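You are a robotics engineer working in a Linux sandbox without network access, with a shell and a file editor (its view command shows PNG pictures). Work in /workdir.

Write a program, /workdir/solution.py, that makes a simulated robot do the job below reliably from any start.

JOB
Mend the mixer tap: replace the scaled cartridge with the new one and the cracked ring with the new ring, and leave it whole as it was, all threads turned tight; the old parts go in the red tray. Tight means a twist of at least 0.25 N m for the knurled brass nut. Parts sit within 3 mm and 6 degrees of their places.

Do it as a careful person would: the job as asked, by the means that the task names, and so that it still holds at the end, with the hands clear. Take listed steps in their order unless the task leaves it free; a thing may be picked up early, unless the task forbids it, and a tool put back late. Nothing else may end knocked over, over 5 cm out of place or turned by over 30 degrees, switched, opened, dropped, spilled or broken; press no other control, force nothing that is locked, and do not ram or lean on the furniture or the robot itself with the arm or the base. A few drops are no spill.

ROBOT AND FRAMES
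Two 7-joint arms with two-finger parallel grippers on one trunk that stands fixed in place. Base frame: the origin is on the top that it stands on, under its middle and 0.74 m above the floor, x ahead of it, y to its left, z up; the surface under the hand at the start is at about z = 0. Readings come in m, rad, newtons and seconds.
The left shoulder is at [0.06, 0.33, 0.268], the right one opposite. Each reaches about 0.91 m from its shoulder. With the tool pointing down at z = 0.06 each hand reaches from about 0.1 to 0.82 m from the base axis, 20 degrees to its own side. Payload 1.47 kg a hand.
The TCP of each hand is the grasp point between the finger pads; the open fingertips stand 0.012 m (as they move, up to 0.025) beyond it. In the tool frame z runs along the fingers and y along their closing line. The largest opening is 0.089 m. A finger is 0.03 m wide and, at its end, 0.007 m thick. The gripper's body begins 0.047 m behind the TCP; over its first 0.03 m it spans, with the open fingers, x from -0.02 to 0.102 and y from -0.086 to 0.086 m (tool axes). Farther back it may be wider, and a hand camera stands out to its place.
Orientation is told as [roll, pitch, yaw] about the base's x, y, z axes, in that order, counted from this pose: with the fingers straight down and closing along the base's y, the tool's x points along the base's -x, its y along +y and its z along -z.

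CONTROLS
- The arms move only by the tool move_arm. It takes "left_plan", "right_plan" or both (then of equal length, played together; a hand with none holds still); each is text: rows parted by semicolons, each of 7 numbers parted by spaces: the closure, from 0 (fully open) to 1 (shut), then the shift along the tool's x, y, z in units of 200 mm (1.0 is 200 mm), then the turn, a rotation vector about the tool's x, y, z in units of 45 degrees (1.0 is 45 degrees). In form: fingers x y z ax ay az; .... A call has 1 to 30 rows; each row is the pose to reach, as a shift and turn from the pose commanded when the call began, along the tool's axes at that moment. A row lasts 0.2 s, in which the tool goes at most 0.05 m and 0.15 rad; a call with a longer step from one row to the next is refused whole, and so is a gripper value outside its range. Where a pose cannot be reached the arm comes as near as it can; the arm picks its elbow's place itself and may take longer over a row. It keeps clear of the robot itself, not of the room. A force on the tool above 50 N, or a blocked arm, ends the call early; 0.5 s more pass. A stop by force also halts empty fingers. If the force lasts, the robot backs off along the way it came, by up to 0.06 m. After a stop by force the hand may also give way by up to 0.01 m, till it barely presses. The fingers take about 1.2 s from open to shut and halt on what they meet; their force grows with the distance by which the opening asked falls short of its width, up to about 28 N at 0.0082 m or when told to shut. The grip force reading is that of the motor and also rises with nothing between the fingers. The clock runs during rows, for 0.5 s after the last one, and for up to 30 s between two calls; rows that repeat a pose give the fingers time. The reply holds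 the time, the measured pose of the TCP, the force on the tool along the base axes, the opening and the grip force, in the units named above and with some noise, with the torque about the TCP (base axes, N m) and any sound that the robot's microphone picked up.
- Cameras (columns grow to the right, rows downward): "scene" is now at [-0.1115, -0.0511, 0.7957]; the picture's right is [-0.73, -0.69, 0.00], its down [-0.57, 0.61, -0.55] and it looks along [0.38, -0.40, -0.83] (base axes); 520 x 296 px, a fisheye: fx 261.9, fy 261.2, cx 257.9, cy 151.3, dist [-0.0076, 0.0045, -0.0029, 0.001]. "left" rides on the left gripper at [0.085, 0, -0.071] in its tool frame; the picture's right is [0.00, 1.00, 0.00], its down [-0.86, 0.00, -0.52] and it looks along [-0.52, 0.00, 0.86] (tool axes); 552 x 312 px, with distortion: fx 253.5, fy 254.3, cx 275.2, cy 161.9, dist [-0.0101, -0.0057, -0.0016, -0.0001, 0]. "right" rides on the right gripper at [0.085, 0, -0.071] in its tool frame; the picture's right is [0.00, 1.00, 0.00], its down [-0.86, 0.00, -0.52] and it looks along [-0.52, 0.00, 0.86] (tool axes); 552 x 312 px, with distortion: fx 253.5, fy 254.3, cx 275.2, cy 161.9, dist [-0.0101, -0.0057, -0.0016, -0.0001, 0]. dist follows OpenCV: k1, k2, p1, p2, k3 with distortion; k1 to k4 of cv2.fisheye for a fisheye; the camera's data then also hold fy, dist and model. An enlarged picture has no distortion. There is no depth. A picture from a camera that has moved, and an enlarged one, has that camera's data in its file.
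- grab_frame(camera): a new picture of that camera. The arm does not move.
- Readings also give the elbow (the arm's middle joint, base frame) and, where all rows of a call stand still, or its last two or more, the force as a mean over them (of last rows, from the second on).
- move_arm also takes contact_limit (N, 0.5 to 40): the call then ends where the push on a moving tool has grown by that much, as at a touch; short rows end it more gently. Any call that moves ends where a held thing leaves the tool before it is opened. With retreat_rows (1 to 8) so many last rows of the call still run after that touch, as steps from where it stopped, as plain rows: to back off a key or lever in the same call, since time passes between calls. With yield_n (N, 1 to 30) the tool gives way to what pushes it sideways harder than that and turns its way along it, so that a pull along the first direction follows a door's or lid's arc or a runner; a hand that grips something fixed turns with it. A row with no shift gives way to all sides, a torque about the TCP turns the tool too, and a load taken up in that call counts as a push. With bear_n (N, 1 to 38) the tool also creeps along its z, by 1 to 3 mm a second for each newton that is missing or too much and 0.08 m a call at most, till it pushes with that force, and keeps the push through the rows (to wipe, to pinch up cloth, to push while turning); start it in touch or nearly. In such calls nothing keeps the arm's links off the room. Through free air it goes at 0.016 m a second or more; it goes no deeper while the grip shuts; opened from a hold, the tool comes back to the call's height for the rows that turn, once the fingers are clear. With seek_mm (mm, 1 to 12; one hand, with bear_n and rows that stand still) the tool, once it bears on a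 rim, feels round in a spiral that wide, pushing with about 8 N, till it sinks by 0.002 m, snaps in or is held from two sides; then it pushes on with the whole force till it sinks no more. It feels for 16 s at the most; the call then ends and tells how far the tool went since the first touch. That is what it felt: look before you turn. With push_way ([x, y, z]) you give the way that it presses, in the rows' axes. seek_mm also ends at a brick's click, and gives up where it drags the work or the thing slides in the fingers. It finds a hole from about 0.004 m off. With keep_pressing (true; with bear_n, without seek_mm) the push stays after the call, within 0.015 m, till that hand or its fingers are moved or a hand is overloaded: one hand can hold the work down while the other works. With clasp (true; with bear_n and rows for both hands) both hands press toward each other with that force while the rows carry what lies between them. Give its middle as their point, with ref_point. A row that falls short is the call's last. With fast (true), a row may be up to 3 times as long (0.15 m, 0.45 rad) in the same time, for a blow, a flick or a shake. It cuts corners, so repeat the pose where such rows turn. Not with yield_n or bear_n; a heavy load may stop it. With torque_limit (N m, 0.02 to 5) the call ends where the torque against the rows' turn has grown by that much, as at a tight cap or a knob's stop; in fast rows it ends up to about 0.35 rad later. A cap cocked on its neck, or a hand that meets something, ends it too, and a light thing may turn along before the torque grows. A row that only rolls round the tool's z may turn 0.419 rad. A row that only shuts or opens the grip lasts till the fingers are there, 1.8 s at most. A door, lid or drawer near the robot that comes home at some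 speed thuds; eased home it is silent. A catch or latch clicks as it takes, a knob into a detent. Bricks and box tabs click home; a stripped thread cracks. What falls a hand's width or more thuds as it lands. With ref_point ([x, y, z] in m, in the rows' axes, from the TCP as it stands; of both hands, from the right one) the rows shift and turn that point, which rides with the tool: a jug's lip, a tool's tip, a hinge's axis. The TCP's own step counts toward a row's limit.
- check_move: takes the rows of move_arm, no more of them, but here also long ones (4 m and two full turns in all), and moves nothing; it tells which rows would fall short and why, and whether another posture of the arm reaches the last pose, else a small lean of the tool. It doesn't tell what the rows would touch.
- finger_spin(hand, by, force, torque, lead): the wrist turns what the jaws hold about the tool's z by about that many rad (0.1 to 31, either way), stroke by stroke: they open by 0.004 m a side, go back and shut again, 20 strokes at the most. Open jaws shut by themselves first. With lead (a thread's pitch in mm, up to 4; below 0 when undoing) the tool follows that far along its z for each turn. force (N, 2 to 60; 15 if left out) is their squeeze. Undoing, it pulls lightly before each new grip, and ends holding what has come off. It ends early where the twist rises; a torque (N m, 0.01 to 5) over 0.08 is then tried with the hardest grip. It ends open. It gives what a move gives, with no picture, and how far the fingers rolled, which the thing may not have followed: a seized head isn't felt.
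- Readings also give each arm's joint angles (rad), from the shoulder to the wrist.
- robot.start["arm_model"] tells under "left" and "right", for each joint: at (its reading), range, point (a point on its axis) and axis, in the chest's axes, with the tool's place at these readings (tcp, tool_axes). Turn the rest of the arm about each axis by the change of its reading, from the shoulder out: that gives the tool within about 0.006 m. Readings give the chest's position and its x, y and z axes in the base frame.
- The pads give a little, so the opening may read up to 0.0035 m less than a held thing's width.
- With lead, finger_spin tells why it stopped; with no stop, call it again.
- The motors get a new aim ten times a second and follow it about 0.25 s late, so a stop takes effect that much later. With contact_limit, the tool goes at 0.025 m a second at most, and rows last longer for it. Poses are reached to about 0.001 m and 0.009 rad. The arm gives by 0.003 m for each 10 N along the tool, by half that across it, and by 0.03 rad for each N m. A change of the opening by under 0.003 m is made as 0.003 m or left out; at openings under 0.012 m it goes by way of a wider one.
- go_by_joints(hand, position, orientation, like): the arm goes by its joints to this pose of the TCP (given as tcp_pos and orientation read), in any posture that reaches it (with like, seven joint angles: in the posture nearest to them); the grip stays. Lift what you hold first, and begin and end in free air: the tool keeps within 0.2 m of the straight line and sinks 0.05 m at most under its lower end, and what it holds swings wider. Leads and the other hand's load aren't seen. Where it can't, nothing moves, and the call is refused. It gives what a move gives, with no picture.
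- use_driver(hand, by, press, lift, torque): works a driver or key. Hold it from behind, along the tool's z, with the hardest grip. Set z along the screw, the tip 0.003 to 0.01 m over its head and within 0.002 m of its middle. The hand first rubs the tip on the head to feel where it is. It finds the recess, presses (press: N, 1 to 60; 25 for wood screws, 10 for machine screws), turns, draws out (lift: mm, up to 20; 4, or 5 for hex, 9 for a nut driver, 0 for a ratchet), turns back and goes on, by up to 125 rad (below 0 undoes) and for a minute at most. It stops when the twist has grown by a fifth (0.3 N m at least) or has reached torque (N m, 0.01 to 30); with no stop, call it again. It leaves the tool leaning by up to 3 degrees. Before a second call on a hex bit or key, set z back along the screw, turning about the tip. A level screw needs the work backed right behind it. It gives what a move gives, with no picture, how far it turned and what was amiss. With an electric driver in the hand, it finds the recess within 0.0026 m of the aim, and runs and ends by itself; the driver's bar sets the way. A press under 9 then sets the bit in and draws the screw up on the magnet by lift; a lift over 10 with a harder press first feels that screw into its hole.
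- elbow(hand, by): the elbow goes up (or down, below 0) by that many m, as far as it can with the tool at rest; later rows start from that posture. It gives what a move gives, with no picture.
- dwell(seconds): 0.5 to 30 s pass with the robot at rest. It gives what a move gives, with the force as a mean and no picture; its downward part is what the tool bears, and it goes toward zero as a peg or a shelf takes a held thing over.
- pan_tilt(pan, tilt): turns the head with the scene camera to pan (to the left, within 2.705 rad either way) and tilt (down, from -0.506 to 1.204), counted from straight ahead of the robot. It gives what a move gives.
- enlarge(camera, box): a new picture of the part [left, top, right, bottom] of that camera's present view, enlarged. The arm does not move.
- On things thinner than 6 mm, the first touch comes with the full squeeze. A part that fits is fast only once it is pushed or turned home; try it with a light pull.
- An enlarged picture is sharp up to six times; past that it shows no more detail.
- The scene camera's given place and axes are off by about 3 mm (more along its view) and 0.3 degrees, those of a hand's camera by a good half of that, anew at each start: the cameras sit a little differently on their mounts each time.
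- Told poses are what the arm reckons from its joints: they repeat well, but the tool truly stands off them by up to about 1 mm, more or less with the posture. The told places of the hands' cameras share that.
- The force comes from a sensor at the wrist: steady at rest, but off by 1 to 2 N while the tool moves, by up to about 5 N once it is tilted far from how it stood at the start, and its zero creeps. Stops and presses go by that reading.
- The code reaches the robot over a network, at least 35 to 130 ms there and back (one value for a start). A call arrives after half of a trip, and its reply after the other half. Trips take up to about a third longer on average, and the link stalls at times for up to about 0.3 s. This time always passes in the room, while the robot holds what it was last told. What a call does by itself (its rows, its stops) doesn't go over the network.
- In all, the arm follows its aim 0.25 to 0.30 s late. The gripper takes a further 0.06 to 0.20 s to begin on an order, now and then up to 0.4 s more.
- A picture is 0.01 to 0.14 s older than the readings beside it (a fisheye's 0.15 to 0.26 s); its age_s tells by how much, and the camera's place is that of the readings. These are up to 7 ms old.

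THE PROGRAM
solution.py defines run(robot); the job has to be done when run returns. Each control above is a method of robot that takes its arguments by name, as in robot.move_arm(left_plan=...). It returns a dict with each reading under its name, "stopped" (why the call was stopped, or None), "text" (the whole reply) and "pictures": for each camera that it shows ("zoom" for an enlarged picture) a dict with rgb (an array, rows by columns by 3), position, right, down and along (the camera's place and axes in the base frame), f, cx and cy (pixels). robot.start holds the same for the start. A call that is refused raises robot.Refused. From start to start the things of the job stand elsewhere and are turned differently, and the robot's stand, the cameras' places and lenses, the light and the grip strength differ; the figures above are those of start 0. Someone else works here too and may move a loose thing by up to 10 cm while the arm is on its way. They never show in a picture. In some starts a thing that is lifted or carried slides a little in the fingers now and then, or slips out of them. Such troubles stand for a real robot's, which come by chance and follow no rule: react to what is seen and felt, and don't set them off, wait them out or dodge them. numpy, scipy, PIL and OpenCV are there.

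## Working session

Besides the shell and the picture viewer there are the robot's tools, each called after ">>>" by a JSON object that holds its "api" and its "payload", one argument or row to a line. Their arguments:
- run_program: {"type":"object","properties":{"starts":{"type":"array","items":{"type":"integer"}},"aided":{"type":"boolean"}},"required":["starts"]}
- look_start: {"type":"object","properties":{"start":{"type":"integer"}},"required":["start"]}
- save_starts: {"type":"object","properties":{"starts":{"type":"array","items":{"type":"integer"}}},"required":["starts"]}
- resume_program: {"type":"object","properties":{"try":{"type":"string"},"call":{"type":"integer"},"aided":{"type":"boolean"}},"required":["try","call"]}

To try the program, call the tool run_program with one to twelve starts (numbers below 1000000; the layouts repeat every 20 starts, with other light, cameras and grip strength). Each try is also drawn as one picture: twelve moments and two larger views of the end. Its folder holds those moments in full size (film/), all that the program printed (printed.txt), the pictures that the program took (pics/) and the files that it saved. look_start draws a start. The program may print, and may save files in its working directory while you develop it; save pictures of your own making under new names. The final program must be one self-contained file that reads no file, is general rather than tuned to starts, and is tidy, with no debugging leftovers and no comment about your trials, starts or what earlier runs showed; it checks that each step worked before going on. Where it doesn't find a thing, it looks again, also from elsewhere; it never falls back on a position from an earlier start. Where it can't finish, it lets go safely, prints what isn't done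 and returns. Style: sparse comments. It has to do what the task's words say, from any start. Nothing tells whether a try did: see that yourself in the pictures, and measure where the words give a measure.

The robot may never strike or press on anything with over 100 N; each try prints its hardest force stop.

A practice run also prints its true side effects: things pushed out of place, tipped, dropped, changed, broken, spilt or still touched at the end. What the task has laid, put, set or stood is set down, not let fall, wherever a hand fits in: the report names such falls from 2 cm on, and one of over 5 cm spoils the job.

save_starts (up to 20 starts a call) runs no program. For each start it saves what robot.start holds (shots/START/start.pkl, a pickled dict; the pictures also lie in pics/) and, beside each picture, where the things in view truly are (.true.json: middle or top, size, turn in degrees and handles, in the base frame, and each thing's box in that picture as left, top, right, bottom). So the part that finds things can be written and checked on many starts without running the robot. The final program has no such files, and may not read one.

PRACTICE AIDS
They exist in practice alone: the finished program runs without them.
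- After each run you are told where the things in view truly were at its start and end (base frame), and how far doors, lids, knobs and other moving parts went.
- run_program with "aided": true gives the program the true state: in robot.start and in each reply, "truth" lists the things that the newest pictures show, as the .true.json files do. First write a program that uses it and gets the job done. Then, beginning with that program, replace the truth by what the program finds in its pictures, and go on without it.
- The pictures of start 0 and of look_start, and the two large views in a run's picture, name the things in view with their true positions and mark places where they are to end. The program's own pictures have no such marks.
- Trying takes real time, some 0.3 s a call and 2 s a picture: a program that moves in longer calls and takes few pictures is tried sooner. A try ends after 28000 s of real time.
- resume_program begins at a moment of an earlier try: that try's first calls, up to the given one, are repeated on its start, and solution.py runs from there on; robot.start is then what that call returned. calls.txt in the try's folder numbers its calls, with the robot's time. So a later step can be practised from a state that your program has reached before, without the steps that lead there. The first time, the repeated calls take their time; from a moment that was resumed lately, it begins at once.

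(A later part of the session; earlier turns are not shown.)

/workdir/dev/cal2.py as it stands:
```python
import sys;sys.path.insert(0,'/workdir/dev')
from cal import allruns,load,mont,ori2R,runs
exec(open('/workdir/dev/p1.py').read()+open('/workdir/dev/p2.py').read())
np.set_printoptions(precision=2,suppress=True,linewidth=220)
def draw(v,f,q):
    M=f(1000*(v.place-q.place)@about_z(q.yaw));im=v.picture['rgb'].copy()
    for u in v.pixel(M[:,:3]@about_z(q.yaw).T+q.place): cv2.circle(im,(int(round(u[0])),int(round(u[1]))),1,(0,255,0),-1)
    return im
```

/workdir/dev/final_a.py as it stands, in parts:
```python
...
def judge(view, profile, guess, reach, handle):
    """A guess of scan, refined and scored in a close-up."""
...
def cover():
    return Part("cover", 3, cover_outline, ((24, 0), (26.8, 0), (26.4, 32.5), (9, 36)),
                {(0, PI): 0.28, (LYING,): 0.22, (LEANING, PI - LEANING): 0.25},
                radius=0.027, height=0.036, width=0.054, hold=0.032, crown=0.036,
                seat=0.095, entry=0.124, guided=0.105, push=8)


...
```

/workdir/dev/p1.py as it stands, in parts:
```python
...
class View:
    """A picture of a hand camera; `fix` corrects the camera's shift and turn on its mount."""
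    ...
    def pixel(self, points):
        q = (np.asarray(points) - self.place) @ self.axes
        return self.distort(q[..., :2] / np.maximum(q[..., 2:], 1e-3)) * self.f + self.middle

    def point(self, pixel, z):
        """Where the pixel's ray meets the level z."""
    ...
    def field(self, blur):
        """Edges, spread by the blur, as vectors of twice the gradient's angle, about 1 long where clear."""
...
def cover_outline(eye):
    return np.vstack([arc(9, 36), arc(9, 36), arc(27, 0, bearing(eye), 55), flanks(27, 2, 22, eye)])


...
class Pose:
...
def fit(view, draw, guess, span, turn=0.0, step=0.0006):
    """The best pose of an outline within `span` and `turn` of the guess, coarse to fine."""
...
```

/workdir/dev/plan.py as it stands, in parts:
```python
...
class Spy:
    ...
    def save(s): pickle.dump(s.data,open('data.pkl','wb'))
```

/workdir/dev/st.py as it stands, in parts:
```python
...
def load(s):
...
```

>>> {"api": "run_program", "payload": {
  "starts": [69,70,71,72,73,74,75,76,77,78,79,80]
}}

```text
start 69: the program ran to its end; ended at 655 s after 368 calls; force stops 0; side effects: none; picture: runs/041_start69/film.png
truly, at the start (base frame, m): mixer tap body middle [0.266, 0.007, 0.054], turned -142.0 degrees; new cartridge middle [0.344, 0.312, 0.037], turned -101.0 degrees; new ring middle [0.333, 0.243, 0.008], turned -101.0 degrees; chrome cover middle [0.315, 0.046, 0.113], turned -142.0 degrees; chrome lever middle [0.287, 0.024, 0.147], turned -142.0 degrees; scrap tray top [0.381, -0.269, 0.004], turned -90.0 degrees; red tray middle [0.381, -0.269, 0.013], turned -90.0 degrees; leaflet middle [0.567, 0.07, 0.133], turned -86.0 degrees
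truly, at the end (base frame, m): mixer tap body middle [0.265, 0.004, 0.054], turned -142.0 degrees; new cartridge middle [0.313, 0.044, 0.111], turned -142.0 degrees; chrome cover middle [0.313, 0.043, 0.113], turned -141.0 degrees; chrome lever middle [0.286, 0.021, 0.147], turned -141.0 degrees; scaled cartridge middle [0.378, -0.308, 0.037], turned 180.0 degrees; cracked ring middle [0.381, -0.263, 0.008], turned -104.0 degrees; scrap tray top [0.381, -0.269, 0.004], turned -90.0 degrees; red towel middle [0.449, 0.64, 0.023], its own corners [[0.488, 0.67, 0.006], [0.494, 0.757, 0.015], [0.461, 0.627, 0.056], [0.371, 0.523, 0.001]], 20% lying open
The tap is mended, and the old parts are in the red tray.

start 70: the program ran to its end; ended at 630 s after 346 calls; force stops 0; side effects: none; picture: runs/041_start70/film.png
truly, at the start (base frame, m): mixer tap body middle [0.32, -0.323, 0.054], turned -138.0 degrees; new cartridge middle [0.371, -0.01, 0.037], turned -100.0 degrees; new ring middle [0.361, -0.079, 0.008], turned -100.0 degrees; chrome cover middle [0.366, -0.281, 0.113], turned -138.0 degrees; chrome lever middle [0.34, -0.305, 0.147], turned -138.0 degrees; scrap tray top [0.336, -0.563, 0.004], turned -120.0 degrees; red tray middle [0.336, -0.563, 0.013], turned -120.0 degrees; parts tray middle [0.367, -0.044, 0.006], turned -100.0 degrees; leaflet middle [0.565, -0.298, 0.133], turned -87.0 degrees
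truly, at the end (base frame, m): mixer tap body middle [0.318, -0.323, 0.054], turned -137.0 degrees; new cartridge middle [0.362, -0.279, 0.111], turned -137.0 degrees; new ring middle [0.364, -0.281, 0.116], turned 122.0 degrees; chrome cover middle [0.363, -0.28, 0.113], turned -137.0 degrees; chrome lever middle [0.337, -0.304, 0.147], turned -137.0 degrees; scaled cartridge middle [0.358, -0.526, 0.037], turned -180.0 degrees; cracked ring middle [0.334, -0.568, 0.008], turned 90.0 degrees; scrap tray top [0.336, -0.563, 0.004], turned -120.0 degrees; red tray middle [0.336, -0.563, 0.013], turned -120.0 degrees
The tap is mended, and the old parts are in the red tray.

start 71: the program ran to its end; ended at 646 s after 345 calls; force stops 0; side effects: none; picture: runs/041_start71/film.png
truly, at the start (base frame, m): mixer tap body middle [0.242, -0.254, 0.054], turned -128.0 degrees; new cartridge middle [0.277, 0.018, 0.037], turned -71.0 degrees; new ring middle [0.302, -0.048, 0.008], turned -71.0 degrees; chrome cover middle [0.28, -0.205, 0.113], turned -128.0 degrees; chrome lever middle [0.259, -0.233, 0.147], turned -128.0 degrees; leaflet middle [0.529, -0.169, 0.133], turned -89.0 degrees; parts tray middle [0.29, -0.015, 0.006], turned -71.0 degrees
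truly, at the end (base frame, m): mixer tap body middle [0.241, -0.254, 0.054], turned -127.0 degrees; new cartridge middle [0.277, -0.203, 0.111], turned -127.0 degrees; new ring middle [0.278, -0.204, 0.116], turned 163.0 degrees; chrome cover middle [0.278, -0.204, 0.113], turned -127.0 degrees; chrome lever middle [0.256, -0.232, 0.147], turned -127.0 degrees; scaled cartridge middle [0.254, -0.533, 0.037], turned 150.0 degrees; cracked ring middle [0.248, -0.581, 0.008], turned 120.0 degrees; scrap tray top [0.247, -0.576, 0.004], turned -96.0 degrees; red tray middle [0.247, -0.576, 0.013], turned -96.0 degrees; red towel middle [0.398, 0.391, 0.023], its own corners [[0.438, 0.42, 0.006], [0.444, 0.508, 0.015], [0.411, 0.377, 0.056], [0.321, 0.273, 0.001]], 20% lying open
The tap is mended, and the old parts are in the red tray.

start 72: the program ran to its end; ended at 592 s after 343 calls; force stops 0; side effects: none; picture: runs/041_start72/film.png
truly, at the start (base frame, m): mixer tap body middle [0.265, 0.087, 0.054], turned -73.0 degrees; new cartridge middle [0.351, 0.38, 0.037], turned -97.0 degrees; new ring middle [0.344, 0.311, 0.008], turned -97.0 degrees; chrome cover middle [0.246, 0.146, 0.113], turned -73.0 degrees; chrome lever middle [0.257, 0.113, 0.147], turned -73.0 degrees; scrap tray top [0.371, -0.178, 0.004], turned -70.0 degrees; leaflet middle [0.57, 0.156, 0.133], turned -87.0 degrees; red tray middle [0.371, -0.178, 0.013], turned -70.0 degrees; parts tray middle [0.348, 0.345, 0.006], turned -97.0 degrees
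truly, at the end (base frame, m): mixer tap body middle [0.263, 0.09, 0.054], turned -72.0 degrees; new cartridge middle [0.243, 0.149, 0.111], turned -73.0 degrees; chrome cover middle [0.244, 0.149, 0.113], turned -71.0 degrees; chrome lever middle [0.255, 0.116, 0.147], turned -72.0 degrees; scaled cartridge middle [0.357, -0.136, 0.037], turned -90.0 degrees; cracked ring middle [0.373, -0.185, 0.008], turned -105.0 degrees; scrap tray top [0.371, -0.178, 0.004], turned -70.0 degrees
The tap is mended, and the old parts are in the red tray.

start 73: the program ran to its end; ended at 585 s after 340 calls; force stops 0; side effects: none; picture: runs/041_start73/film.png
truly, at the start (base frame, m): mixer tap body middle [0.339, 0.012, 0.054], turned -140.0 degrees; new cartridge middle [0.384, 0.347, 0.037], turned -79.0 degrees; new ring middle [0.399, 0.279, 0.008], turned -79.0 degrees; chrome cover middle [0.386, 0.051, 0.113], turned -140.0 degrees; chrome lever middle [0.359, 0.029, 0.147], turned -140.0 degrees; scrap tray top [0.396, -0.224, 0.004], turned -90.0 degrees; red tray middle [0.396, -0.224, 0.013], turned -90.0 degrees; leaflet middle [0.588, 0.079, 0.133], turned -87.0 degrees
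truly, at the end (base frame, m): mixer tap body middle [0.337, 0.015, 0.054], turned -138.0 degrees; new cartridge middle [0.383, 0.057, 0.111], turned -139.0 degrees; chrome cover middle [0.383, 0.056, 0.113], turned -136.0 degrees; chrome lever middle [0.357, 0.033, 0.147], turned -139.0 degrees; scaled cartridge middle [0.394, -0.18, 0.037], turned -165.0 degrees; cracked ring middle [0.396, -0.229, 0.008], turned 180.0 degrees; scrap tray top [0.396, -0.224, 0.004], turned -90.0 degrees
The tap is mended, and the old parts are in the red tray.

start 74: the program ran to its end; ended at 657 s after 368 calls; force stops 0; side effects: none; picture: runs/041_start74/film.png
truly, at the start (base frame, m): mixer tap body middle [0.334, -0.38, 0.054], turned -127.0 degrees; new cartridge middle [0.333, -0.027, 0.037], turned -80.0 degrees; new ring middle [0.346, -0.095, 0.008], turned -80.0 degrees; chrome cover middle [0.371, -0.33, 0.113], turned -127.0 degrees; chrome lever middle [0.35, -0.358, 0.147], turned -127.0 degrees; scrap tray top [0.342, -0.647, 0.004], turned -92.0 degrees; red tray middle [0.342, -0.647, 0.013], turned -92.0 degrees; leaflet middle [0.587, -0.374, 0.133], turned -91.0 degrees; parts tray middle [0.34, -0.061, 0.006], turned -80.0 degrees
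truly, at the end (base frame, m): mixer tap body middle [0.333, -0.38, 0.054], turned -125.0 degrees; new cartridge middle [0.368, -0.328, 0.111], turned -126.0 degrees; new ring middle [0.369, -0.329, 0.116], turned 56.0 degrees; chrome cover middle [0.369, -0.329, 0.113], turned -127.0 degrees; chrome lever middle [0.348, -0.357, 0.147], turned -126.0 degrees; scaled cartridge middle [0.346, -0.604, 0.037], turned -180.0 degrees; cracked ring middle [0.34, -0.653, 0.008], turned 151.0 degrees; scrap tray top [0.342, -0.647, 0.004], turned -92.0 degrees; red tray middle [0.342, -0.647, 0.013], turned -92.0 degrees
The tap is mended, and the old parts are in the red tray.

start 75: the program ran to its end; ended at 696 s after 403 calls; force stops 0; side effects: none; picture: runs/041_start75/film.png
truly, at the start (base frame, m): mixer tap body middle [0.309, -0.033, 0.054], turned -95.0 degrees; new cartridge middle [0.383, 0.297, 0.037], turned -100.0 degrees; new ring middle [0.373, 0.228, 0.008], turned -100.0 degrees; chrome cover middle [0.314, 0.029, 0.113], turned -95.0 degrees; chrome lever middle [0.311, -0.006, 0.147], turned -95.0 degrees; scrap tray top [0.321, -0.312, 0.004], turned -104.0 degrees; leaflet middle [0.525, -0.092, 0.133], turned -91.0 degrees; parts tray middle [0.378, 0.263, 0.006], turned -100.0 degrees; red tray middle [0.321, -0.312, 0.013], turned -104.0 degrees
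truly, at the end (base frame, m): mixer tap body middle [0.31, -0.033, 0.054], turned -95.0 degrees; new cartridge middle [0.314, 0.029, 0.111], turned -95.0 degrees; chrome cover middle [0.315, 0.029, 0.113], turned -94.0 degrees; chrome lever middle [0.312, -0.006, 0.147], turned -95.0 degrees; scaled cartridge middle [0.31, -0.352, 0.037], turned -150.0 degrees; cracked ring middle [0.321, -0.307, 0.008], turned -74.0 degrees; scrap tray top [0.321, -0.312, 0.004], turned -104.0 degrees; red towel middle [0.448, 0.641, 0.023], its own corners [[0.488, 0.67, 0.006], [0.494, 0.758, 0.015], [0.461, 0.627, 0.056], [0.37, 0.523, 0.001]], 20% lying open
The tap is mended, and the old parts are in the red tray.

start 76: the program ran to its end; ended at 634 s after 368 calls; force stops 0; side effects: none; picture: runs/041_start76/film.png
truly, at the start (base frame, m): mixer tap body middle [0.284, -0.314, 0.054], turned -99.0 degrees; new cartridge middle [0.276, 0.068, 0.037], turned -85.0 degrees; new ring middle [0.285, -0.001, 0.008], turned -85.0 degrees; chrome cover middle [0.294, -0.253, 0.113], turned -99.0 degrees; chrome lever middle [0.289, -0.287, 0.147], turned -99.0 degrees; scrap tray top [0.249, -0.596, 0.004], turned -82.0 degrees; leaflet middle [0.489, -0.208, 0.133], turned -94.0 degrees; parts tray middle [0.281, 0.034, 0.006], turned -85.0 degrees; red tray middle [0.249, -0.596, 0.013], turned -82.0 degrees
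truly, at the end (base frame, m): mixer tap body middle [0.282, -0.314, 0.054], turned -98.0 degrees; new cartridge middle [0.289, -0.252, 0.111], turned -98.0 degrees; new ring middle [0.291, -0.252, 0.116], turned 176.0 degrees; chrome cover middle [0.29, -0.253, 0.113], turned -94.0 degrees; chrome lever middle [0.285, -0.287, 0.147], turned -99.0 degrees; scaled cartridge middle [0.244, -0.552, 0.037], turned -165.0 degrees; cracked ring middle [0.249, -0.603, 0.008], turned 161.0 degrees; scrap tray top [0.25, -0.596, 0.004], turned -82.0 degrees; red tray middle [0.25, -0.596, 0.013], turned -82.0 degrees; red towel middle [0.399, 0.39, 0.023], its own corners [[0.438, 0.42, 0.006], [0.444, 0.507, 0.015], [0.411, 0.377, 0.056], [0.321, 0.273, 0.001]], 20% lying open
The tap is mended, and the old parts are in the red tray.

start 77: the program ran to its end; ended at 601 s after 361 calls; force stops 0; side effects: none; picture: runs/041_start77/film.png
truly, at the start (base frame, m): mixer tap body middle [0.309, 0.107, 0.054], turned -48.0 degrees; new cartridge middle [0.361, 0.367, 0.037], turned -95.0 degrees; new ring middle [0.356, 0.298, 0.008], turned -95.0 degrees; chrome cover middle [0.267, 0.153, 0.113], turned -48.0 degrees; chrome lever middle [0.291, 0.127, 0.147], turned -48.0 degrees; scrap tray top [0.305, -0.246, 0.004], turned -103.0 degrees; leaflet middle [0.568, 0.084, 0.133], turned -97.0 degrees; parts tray middle [0.359, 0.332, 0.006], turned -95.0 degrees; red tray middle [0.305, -0.246, 0.013], turned -103.0 degrees
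truly, at the end (base frame, m): mixer tap body middle [0.309, 0.107, 0.054], turned -48.0 degrees; new cartridge middle [0.266, 0.152, 0.111], turned -48.0 degrees; chrome cover middle [0.267, 0.153, 0.113], turned -46.0 degrees; chrome lever middle [0.29, 0.127, 0.147], turned -49.0 degrees; scaled cartridge middle [0.312, -0.207, 0.037], turned -75.0 degrees; cracked ring middle [0.302, -0.252, 0.008], turned -90.0 degrees; scrap tray top [0.305, -0.246, 0.004], turned -103.0 degrees
The tap is mended, and the old parts are in the red tray.

start 78: the program ran to its end; ended at 1041 s after 534 calls; force stops 0; side effects: none; picture: runs/041_start78/film.png
truly, at the start (base frame, m): mixer tap body middle [0.201, -0.033, 0.054], turned -109.0 degrees; new cartridge middle [0.348, 0.287, 0.037], turned -68.0 degrees; new ring middle [0.375, 0.222, 0.008], turned -68.0 degrees; chrome cover middle [0.221, 0.026, 0.113], turned -109.0 degrees; chrome lever middle [0.209, -0.007, 0.147], turned -109.0 degrees; scrap tray top [0.314, -0.291, 0.004], turned -105.0 degrees; leaflet middle [0.536, -0.145, 0.133], turned -97.0 degrees; red tray middle [0.314, -0.291, 0.013], turned -105.0 degrees
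truly, at the end (base frame, m): mixer tap body middle [0.2, -0.03, 0.054], turned -108.0 degrees; new cartridge middle [0.218, 0.03, 0.111], turned -109.0 degrees; chrome cover middle [0.219, 0.029, 0.113], turned -109.0 degrees; chrome lever middle [0.209, -0.004, 0.147], turned -108.0 degrees; scaled cartridge middle [0.301, -0.331, 0.037], turned -164.0 degrees; cracked ring middle [0.317, -0.287, 0.008], turned -123.0 degrees; scrap tray top [0.314, -0.291, 0.004], turned -105.0 degrees; red towel middle [0.449, 0.64, 0.023], its own corners [[0.488, 0.67, 0.006], [0.494, 0.757, 0.015], [0.461, 0.627, 0.056], [0.371, 0.523, 0.001]], 20% lying open
The tap is mended, and the old parts are in the red tray.

start 79: the program ran to its end; ended at 1013 s after 654 calls; force stops 0; side effects: none; picture: runs/041_start79/film.png
truly, at the start (base frame, m): mixer tap body middle [0.375, -0.004, 0.054], turned -81.0 degrees; new cartridge middle [0.401, 0.318, 0.037], turned -107.0 degrees; new ring middle [0.382, 0.25, 0.008], turned -107.0 degrees; chrome cover middle [0.365, 0.057, 0.113], turned -81.0 degrees; chrome lever middle [0.371, 0.022, 0.147], turned -81.0 degrees; scrap tray top [0.352, -0.282, 0.004], turned -96.0 degrees; leaflet middle [0.588, -0.07, 0.133], turned -87.0 degrees; red tray middle [0.352, -0.282, 0.013], turned -96.0 degrees; parts tray middle [0.392, 0.284, 0.006], turned -107.0 degrees
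truly, at the end (base frame, m): mixer tap body middle [0.373, -0.003, 0.054], turned -80.0 degrees; new cartridge middle [0.361, 0.057, 0.111], turned -81.0 degrees; chrome cover middle [0.362, 0.058, 0.113], turned -168.0 degrees; chrome lever middle [0.369, 0.023, 0.147], turned -80.0 degrees; scaled cartridge middle [0.348, -0.322, 0.037], turned -120.0 degrees; cracked ring middle [0.353, -0.274, 0.008], turned -45.0 degrees; scrap tray top [0.352, -0.282, 0.004], turned -96.0 degrees; red towel middle [0.448, 0.641, 0.023], its own corners [[0.488, 0.67, 0.006], [0.494, 0.758, 0.015], [0.461, 0.627, 0.056], [0.37, 0.523, 0.001]], 20% lying open
The tap is mended, and the old parts are in the red tray.

start 80: the program ran to its end; ended at 687 s after 380 calls; force stops 0; side effects: none; picture: runs/041_start80/film.png
truly, at the start (base frame, m): mixer tap body middle [0.233, -0.371, 0.054], turned -100.0 degrees; new cartridge middle [0.262, -0.045, 0.037], turned -109.0 degrees; new ring middle [0.241, -0.112, 0.008], turned -109.0 degrees; chrome cover middle [0.244, -0.31, 0.113], turned -100.0 degrees; chrome lever middle [0.238, -0.344, 0.147], turned -100.0 degrees; leaflet middle [0.468, -0.294, 0.133], turned -86.0 degrees; parts tray middle [0.252, -0.079, 0.006], turned -109.0 degrees; red tray middle [0.299, -0.698, 0.013], turned -53.0 degrees
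truly, at the end (base frame, m): mixer tap body middle [0.231, -0.371, 0.054], turned -100.0 degrees; new cartridge middle [0.24, -0.309, 0.111], turned -99.0 degrees; new ring middle [0.241, -0.309, 0.116], turned 148.0 degrees; chrome cover middle [0.242, -0.31, 0.113], turned -97.0 degrees; chrome lever middle [0.237, -0.344, 0.147], turned -98.0 degrees; scaled cartridge middle [0.276, -0.662, 0.037], turned -165.0 degrees; cracked ring middle [0.3, -0.7, 0.008], turned -133.0 degrees; scrap tray top [0.299, -0.698, 0.004], turned -53.0 degrees; leaflet middle [0.468, -0.294, 0.133], turned -86.0 degrees
The tap is mended, and the old parts are in the red tray.
```

```bash
cd /workdir; ls runs/041_start78; head -5 runs/041_start78/calls.txt | cut -c1-300; for s in 69 70 71 72 73 74 75 76 77 78 79 80; do echo == $s $(grep -ciE "left the tool|thud|slip" runs/041_start$s/calls.txt) $(cat runs/041_start$s/printed.txt | head -3); done; cat dev/L.sh
```

```text
calls.txt
film
film.png
pics
printed.txt
solution.py
1 1.4 s move_arm
2 2.2 s move_arm
3 6.9 s move_arm
4 9.3 s move_arm
5 9.4 s grab_frame
== 69 0 The tap is mended, and the old parts are in the red tray.
== 70 0 The tap is mended, and the old parts are in the red tray.
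== 71 0 The tap is mended, and the old parts are in the red tray.
== 72 0 The tap is mended, and the old parts are in the red tray.
== 73 0 The tap is mended, and the old parts are in the red tray.
== 74 0 The tap is mended, and the old parts are in the red tray.
== 75 0 The tap is mended, and the old parts are in the red tray.
== 76 0 The tap is mended, and the old parts are in the red tray.
== 77 0 The tap is mended, and the old parts are in the red tray.
== 78 0 The tap is mended, and the old parts are in the red tray.
== 79 0 The tap is mended, and the old parts are in the red tray.
== 80 0 The tap is mended, and the old parts are in the red tray.
F='s/discard[:a-z_]*\/pick[:a-z_]*\///; s/put_aside[:a-z_]*\/pick[:a-z_]*\///; s/locate\///; s/:[a-z_]*//; s/<lambda>\///; s/search\/look_out\///; s/knurled brass //; s/chrome //; s/stops so far.*//; s/{.name.*//; s/the commanded pose is now.*//'
L () { awk -v a=$2 -v b=$3 '/^[0-9]/{n=$1} n>=a && n<=b' /workdir/runs/$1/log.txt | grep -v "^[0-9]* pic" | grep -v judge | sed "$F"'; s/, /,/g; s/\b0\.\([0-9]\)/.\1/g; s/ M \[[^]]*\]//; s/stopped in row \([0-9]*\) ([a-z]* hand): the force on the tool changed.*/CONTACT\1/; s/{.contact_limit.*}/cl/; s/   */ /g' | cut -c1-${4:-150}; }
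```

View /workdir/runs/041_start79/film.png

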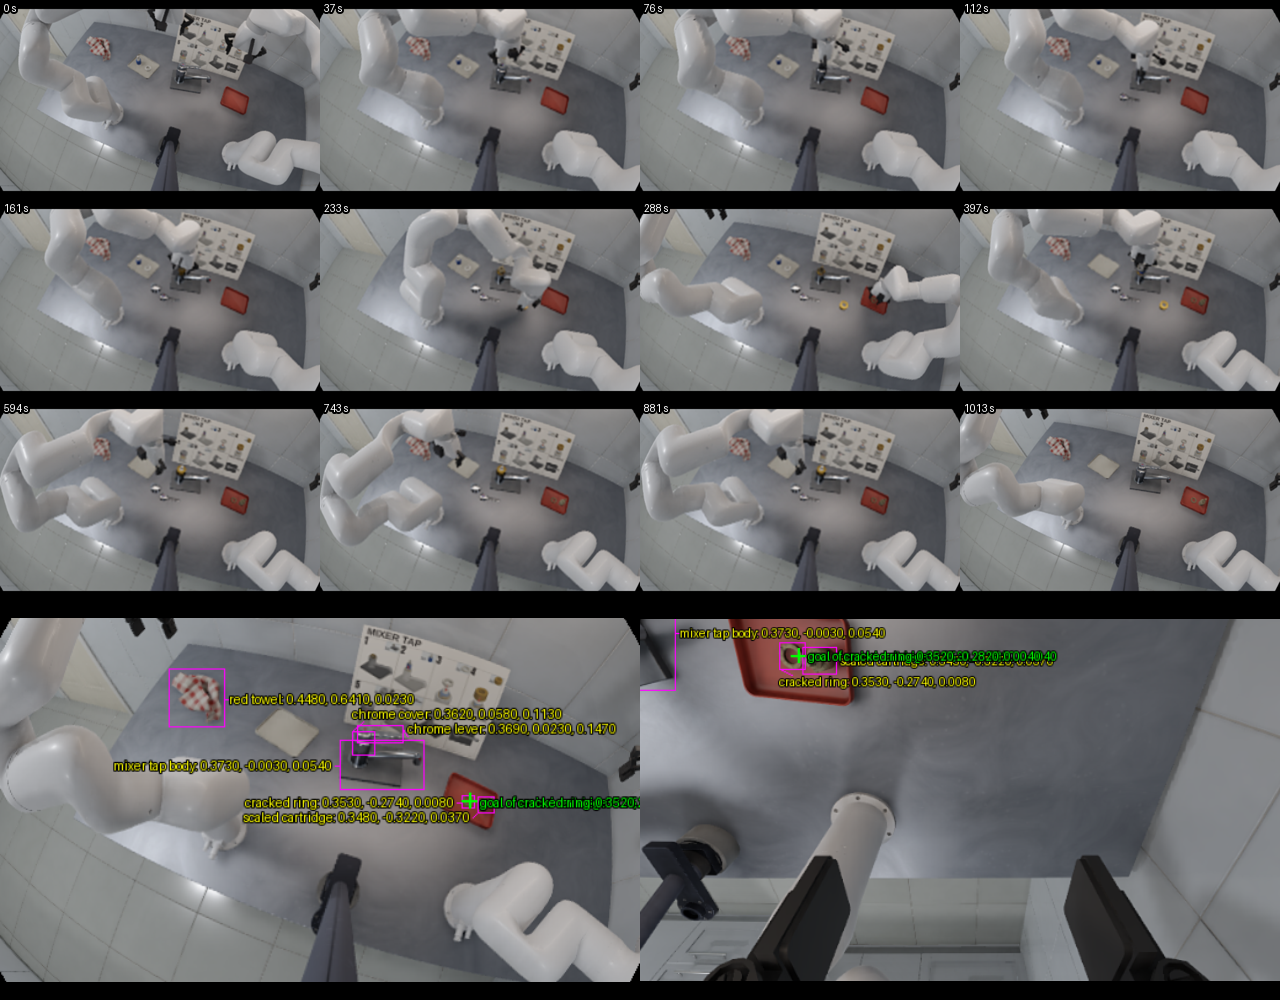

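View /workdir/runs/041_start78/film.png

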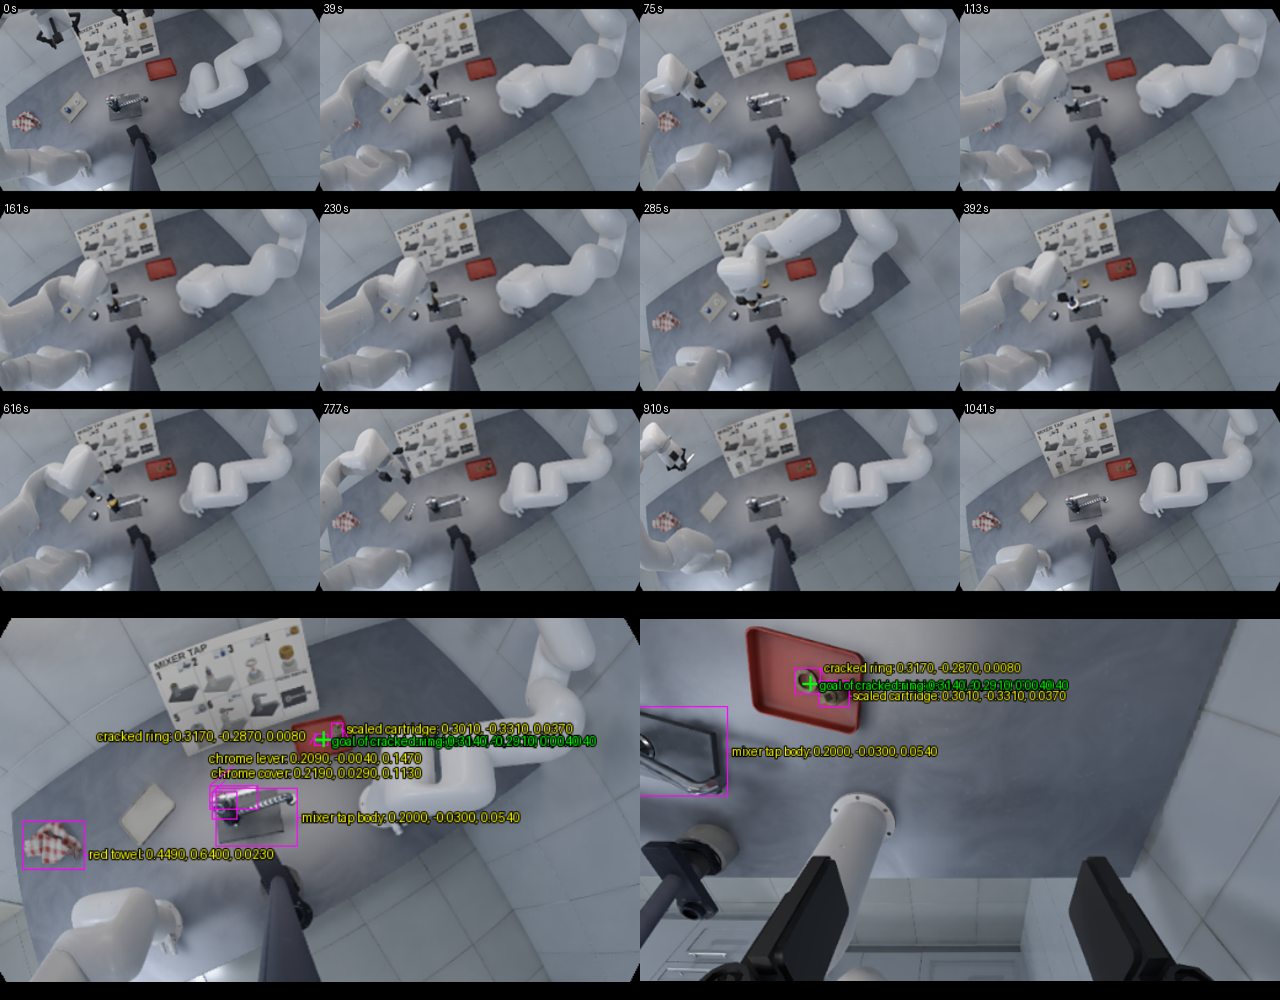

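```bash
cd /workdir; ls runs/041_start79/pics | grep png | wc -l; ls runs/041_start79/pics | head -8; awk '$2>540 && $2<660' runs/041_start79/calls.txt | awk '{printf "%s:%s:%s ", $1,$2,substr($4,1,4)}'; echo; cat dev/shw.py; cat dev/t6.py; cat dev/mk
```

```text
275
000_left.json
000_left.png
000_right.json
000_right.png
000_scene.json
000_scene.png
006_left.json
006_left.png
302:540.6:move 303:541.5:move 304:542.5:move 305:543.5:move 306:544.5:move 307:545.4:move 308:546.4:move 309:547.4:move 310:548.3:move 311:550.1:move 312:551.3:move 313:552.9:move 314:554.6:move 315:555.4:move 316:556.2:move 317:558.2:move 318:559.6:move 319:559.6:enla 320:561.1:move 321:563.8:move 322:563.9:enla 323:564.7:move 324:566.0:move 325:568.0:move 326:569.2:move 327:569.2:grab 328:569.7:enla 329:569.7:enla 330:569.8:enla 331:570.4:enla 332:570.4:enla 333:570.7:enla 334:573.5:move 335:574.7:move 336:574.7:enla 337:577.6:move 338:578.7:move 339:578.8:grab 340:592.1:enla 341:592.4:enla 342:592.7:enla 343:594.1:move 344:594.1:grab 345:596.4:enla 346:596.7:enla 347:596.9:enla 348:600.2:enla 349:600.5:enla 350:600.8:enla 351:604.1:move 352:605.2:move 353:605.3:grab 354:605.7:enla 355:605.8:enla 356:605.9:enla 357:606.6:enla 358:606.7:enla 359:606.8:enla 360:609.6:move 361:610.8:move 362:610.8:enla 363:610.9:enla 364:613.7:move 365:614.9:move 366:614.9:grab 367:629.3:enla 368:629.7:enla 369:629.9:enla 370:632.9:move 371:634.1:move 372:634.1:enla 373:637.1:move 374:638.3:move 375:638.4:grab 376:640.8:enla 377:641.0:enla 378:641.3:enla 379:644.7:enla 380:645.0:enla 381:645.3:enla 382:648.5:move 383:649.7:move 384:649.7:enla 385:653.2:move 386:654.4:move 387:654.5:grab 388:654.9:enla 389:655.0:enla 390:655.1:enla 391:655.6:enla 392:655.7:enla 393:655.8:enla 394:657.0:move 395:657.1:grab 
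import sys;sys.path.insert(0,'/workdir/dev')
from cal2 import *
def tile(d,w=420,h=300,ov=True):
    v=View(d['pic'],d['fix']);im=d['pic']['rgb'];k=min(w/im.shape[1],h/im.shape[0])
    im=cv2.resize(im,None,fx=k,fy=k,interpolation=cv2.INTER_AREA if k<1 else cv2.INTER_LINEAR)
    for j,(n,p,y,s) in enumerate(d.get('fits',[]) if ov else []):
        M=globals()[n](1000*(v.place-p)@about_z(y))
        for u in ((v.pixel(M[:,:3]@about_z(y).T+p)+.5)*k-.5)[::2]:
            if 0<=u[0]<im.shape[1]-1 and 0<=u[1]<im.shape[0]-1: im[int(round(u[1])),int(round(u[0]))]=[(255,0,0),(0,255,0),(255,255,0)][j%3]
    return im
if __name__=='__main__':
    ims=[];L=[]
    for a in sys.argv[1:]:
        r,sel=a.split(':',1);D=load(r)
        for i,d in enumerate(D):
            if (str(i) in sel.split(',') or (not sel[0].isdigit() and all(x in d['tag'] for x in sel.split('+')))): ims.append(tile(d));L.append('%s %d %s %s'%(r[-8:],i,d['tag'][-22:],' '.join('%.2f'%f[3] for f in d.get('fits',[]))))
    mont(ims[:12],3,labels=L);print(len(ims))
def tweak(job,S): watch(job,S)
#!/bin/bash
cd /workdir; cat dev/p1.py dev/p2.py dev/p3.py dev/p4.py "$@" dev/spy.py > solution.py; python3 -c "import ast;ast.parse(open('/workdir/solution.py').read())"
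```

```bash
cd /workdir; ls runs/041_start79/pics | grep png | tr '\n' ' ' | sed 's/.png//g' | cut -c1-1500; cat dev/mont.py
```

```text
000_left 000_right 000_scene 006_left 007_zoom 008_zoom 009_zoom 013_right 014_zoom 015_zoom 018_left 020_right 027_zoom 031_zoom 034_zoom 038_zoom 041_zoom 047_left 048_zoom 049_zoom 050_zoom 054_zoom 057_left 058_zoom 059_zoom 060_zoom 064_zoom 067_zoom 072_zoom 078_zoom 090_zoom 095_zoom 100_zoom 104_zoom 113_zoom 117_zoom 122_zoom 128_zoom 172_zoom 177_zoom 184_zoom 187_zoom 190_zoom 194_zoom 197_zoom 200_zoom 204_zoom 212_right 214_zoom 219_zoom 221_right 224_zoom 227_zoom 242_right 244_zoom 249_zoom 251_right 254_right 260_zoom 263_zoom 268_zoom 269_zoom 294_zoom 297_zoom 303_zoom 304_zoom 317_zoom 321_zoom 327_zoom 328_zoom 333_zoom 341_zoom 363_zoom 367_zoom 372_left 373_zoom 374_zoom 375_zoom 376_zoom 377_zoom 378_zoom 381_zoom 384_left 385_zoom 386_zoom 387_zoom 390_left 391_zoom 392_zoom 393_zoom 394_zoom 395_zoom 396_zoom 399_left 400_zoom 401_zoom 402_zoom 403_zoom 404_zoom 405_zoom 408_zoom 409_zoom 412_left 413_zoom 415_zoom 416_zoom 419_zoom 422_left 423_zoom 424_zoom 425_zoom 426_zoom 427_zoom 428_zoom 431_zoom 434_left 435_zoom 436_zoom 437_zoom 438_zoom 439_zoom 440_zoom 442_left 443_zoom 445_zoom 446_zoom 449_zoom 452_left 453_zoom 454_zoom 455_zoom 456_zoom 457_zoom 458_zoom 461_zoom 462_zoom 465_left 466_zoom 467_zoom 468_zoom 469_zoom 470_zoom 471_zoom 474_zoom 475_zoom 479_left 480_zoom 481_zoom 482_zoom 484_left 485_zoom 486_zoom 487_zoom 488_zoom 489_zoom 490_zoom 493_zoom 496_left 497_zoom 498_zoom 499_zoom 500_zoom 501_zoom 502_zoom 505_zoom 509_le
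import sys
from PIL import Image, ImageDraw
out=sys.argv[1];cols=int(sys.argv[2]);sc=float(sys.argv[3]);fs=sys.argv[4:]
ims=[Image.open(f).convert('RGB') for f in fs]
ims=[i.resize((int(i.width*sc),int(i.height*sc)),Image.LANCZOS) for i in ims]
w=max(i.width for i in ims);h=max(i.height for i in ims)
W=Image.new('RGB',(w*cols,h*((len(ims)+cols-1)//cols)))
d=ImageDraw.Draw(W)
for k,i in enumerate(ims):
    W.paste(i,((k%cols)*w,(k//cols)*h)); d.text(((k%cols)*w+2,(k//cols)*h+2),fs[k].split('/')[-1],fill=(255,255,0))
W.save(out)
```

```bash
cd /workdir; cat > dev/mt.py <<'EOF'
import sys,glob
from PIL import Image, ImageDraw
r=sys.argv[1]; ns=sys.argv[2].split(','); cols=int(sys.argv[3]) if len(sys.argv)>3 else 3
w,h=(1260//cols,900//cols)
W=Image.new('RGB',(w*cols,h*((len(ns)+cols-1)//cols)));d=ImageDraw.Draw(W)
for k,n in enumerate(ns):
    f=glob.glob('/workdir/runs/%s/pics/%03d_*.png'%(r,int(n)))[0]
    i=Image.open(f).convert('RGB'); s=min(w/i.width,h/i.height); i=i.resize((int(i.width*s),int(i.height*s)),Image.LANCZOS)
    W.paste(i,((k%cols)*w,(k//cols)*h)); d.text(((k%cols)*w+2,(k//cols)*h+2),f.split('/')[-1],fill=(255,255,0))
W.save('/workdir/pics/m.png')
EOF
python3 dev/mt.py 041_start79 113,117,363,367,372,373,381,384,385
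```

```text
(no output)
```

View /workdir/pics/m.png

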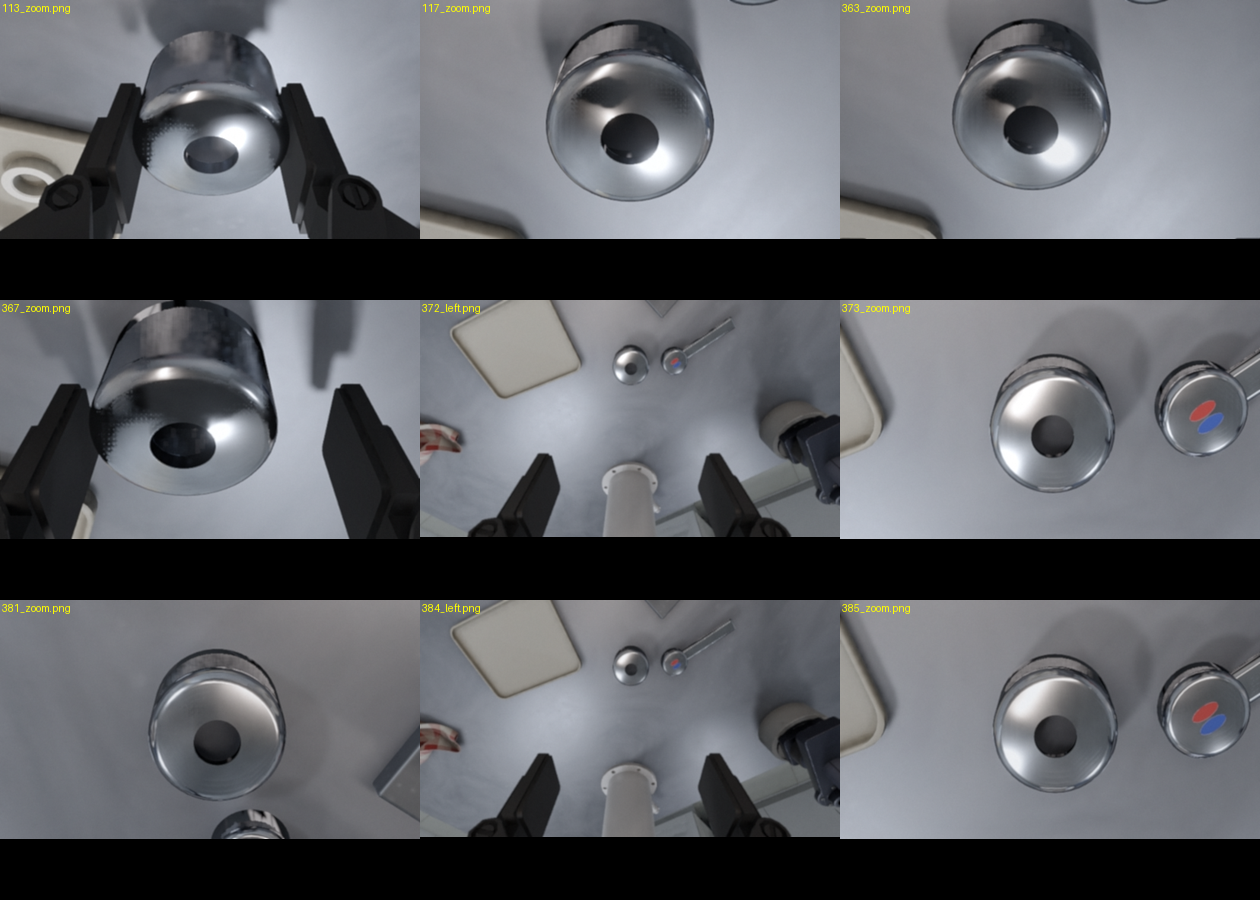

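```bash
cd /workdir; cat runs/041_start79/pics/363_zoom.json; echo; cat > dev/raw.py <<'EOF'
import sys,json,glob; sys.path.insert(0,'/workdir'); sys.dont_write_bytecode=True
exec(''.join(open('/workdir/dev/p%d.py'%k).read() for k in (1,2,3,4)))
from PIL import Image
def pic(r,n):
    f=glob.glob('/workdir/runs/%s/pics/%03d_*.png'%(r,int(n)))[0]
    d=json.load(open(f[:-3]+'json')); d['rgb']=np.array(Image.open(f).convert('RGB')); return d
EOF
python3 - <<'EOF'
exec(open('/workdir/dev/raw.py').read())
np.set_printoptions(precision=4,suppress=True)
for n in (117,363,367,373,381,385):
    d=pic('041_start79',n); v=View(d)
    xy=v.point([d['rgb'].shape[1]/2,d['rgb'].shape[0]/2],0.018)
    p=fit(v,cover_outline,Pose(np.r_[xy,0]),(0.012,0.012,0))
    j=judge(v,cover().profile,p,0.005,False)
    print(n,v.place,'middle',xy,'fit',p.place,round(p.score,3),'judge',j.place,round(j.score,3))
EOF
```

```text
{"position": [0.2665, 0.0866, 0.185], "right": [-1.0, -0.0014, -0.0015], "down": [-0.002, 0.8563, 0.5164], "along": [0.0006, 0.5164, -0.8563], "f": 694.9, "cx": 277.7, "cy": 223.7, "age_s": 0.025}
117 [0.2722 0.0828 0.1852] middle [0.2732 0.1641] fit [0.2653 0.1685 0.    ] 0.317 judge [0.2736 0.1633 0.    ] 0.031
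363 [0.2665 0.0866 0.185 ] middle [0.2671 0.1668] fit [0.2652 0.1685 0.    ] 0.308 judge [0.2734 0.165  0.    ] 0.138
367 [0.2666 0.0865 0.1025] middle [0.266  0.1677] fit [0.2619 0.1573 0.    ] 0.152 judge [0.2626 0.1584 0.    ] 0.079
373 [0.3341 0.1188 0.3051] middle [0.2766 0.1627] fit [0.2734 0.1634 0.    ] 0.26 judge [0.2734 0.164  0.    ] 0.166
381 [0.335  0.2226 0.2697] middle [0.2742 0.169 ] fit [0.2732 0.1638 0.    ] 0.248 judge [0.2726 0.164  0.    ] 0.275
385 [0.3347 0.1193 0.3051] middle [0.2774 0.1636] fit [0.2734 0.1635 0.    ] 0.252 judge [0.2734 0.164  0.    ] 0.16
```

```bash
cd /workdir; python3 - <<'EOF'
exec(open('/workdir/dev/raw.py').read())
np.set_printoptions(precision=4,suppress=True)
ims=[]
for n in (117,373):
    d=pic('041_start79',n); v=View(d); print(d['rgb'].shape)
    im=d['rgb'].copy()
    for g,c in (([0.2735,0.1635,0],(0,255,0)),([0.2653,0.1685,0],(255,0,0))):
        p=fit(v,cover_outline,Pose(np.array(g)),(0.002,0.002,0)); print(n,p.place,p.score)
        M=cover_outline(1000*(v.place-p.place))
        for u in v.pixel(M[:,:3]+p.place): im[int(round(u[1])),int(round(u[0]))]=c
        p=fit(v,cover_outline,Pose(np.array(g)),(0.003,0.003,0.006)); print(n,'free z',p.place,p.score)
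    f=np.linalg.norm(v.field(0.7),axis=2)
    ims.append(np.hstack([im,np.dstack([np.clip(f*300,0,255).astype(np.uint8)]*3)]))
Image.fromarray(np.vstack(ims)).resize((1380,780)).save('pics/m.png')
EOF
```

```text
(315, 552, 3)
117 [0.2737 0.1617 0.    ] 0.18119677160362052
117 free z [ 0.2733  0.1656 -0.0073] 0.5300726704661337
117 [0.2653 0.1685 0.    ] 0.3162816262838374
117 free z [ 0.2653  0.1687 -0.0005] 0.31768471317801134
(315, 552, 3)
373 [0.2734 0.1635 0.    ] 0.2593750212803012
373 free z [ 0.2724  0.1648 -0.0079] 0.5145297149941158
373 [0.2648 0.1701 0.    ] 0.2205617686852174
373 free z [0.2654 0.1692 0.006 ] 0.26505739579423515
```

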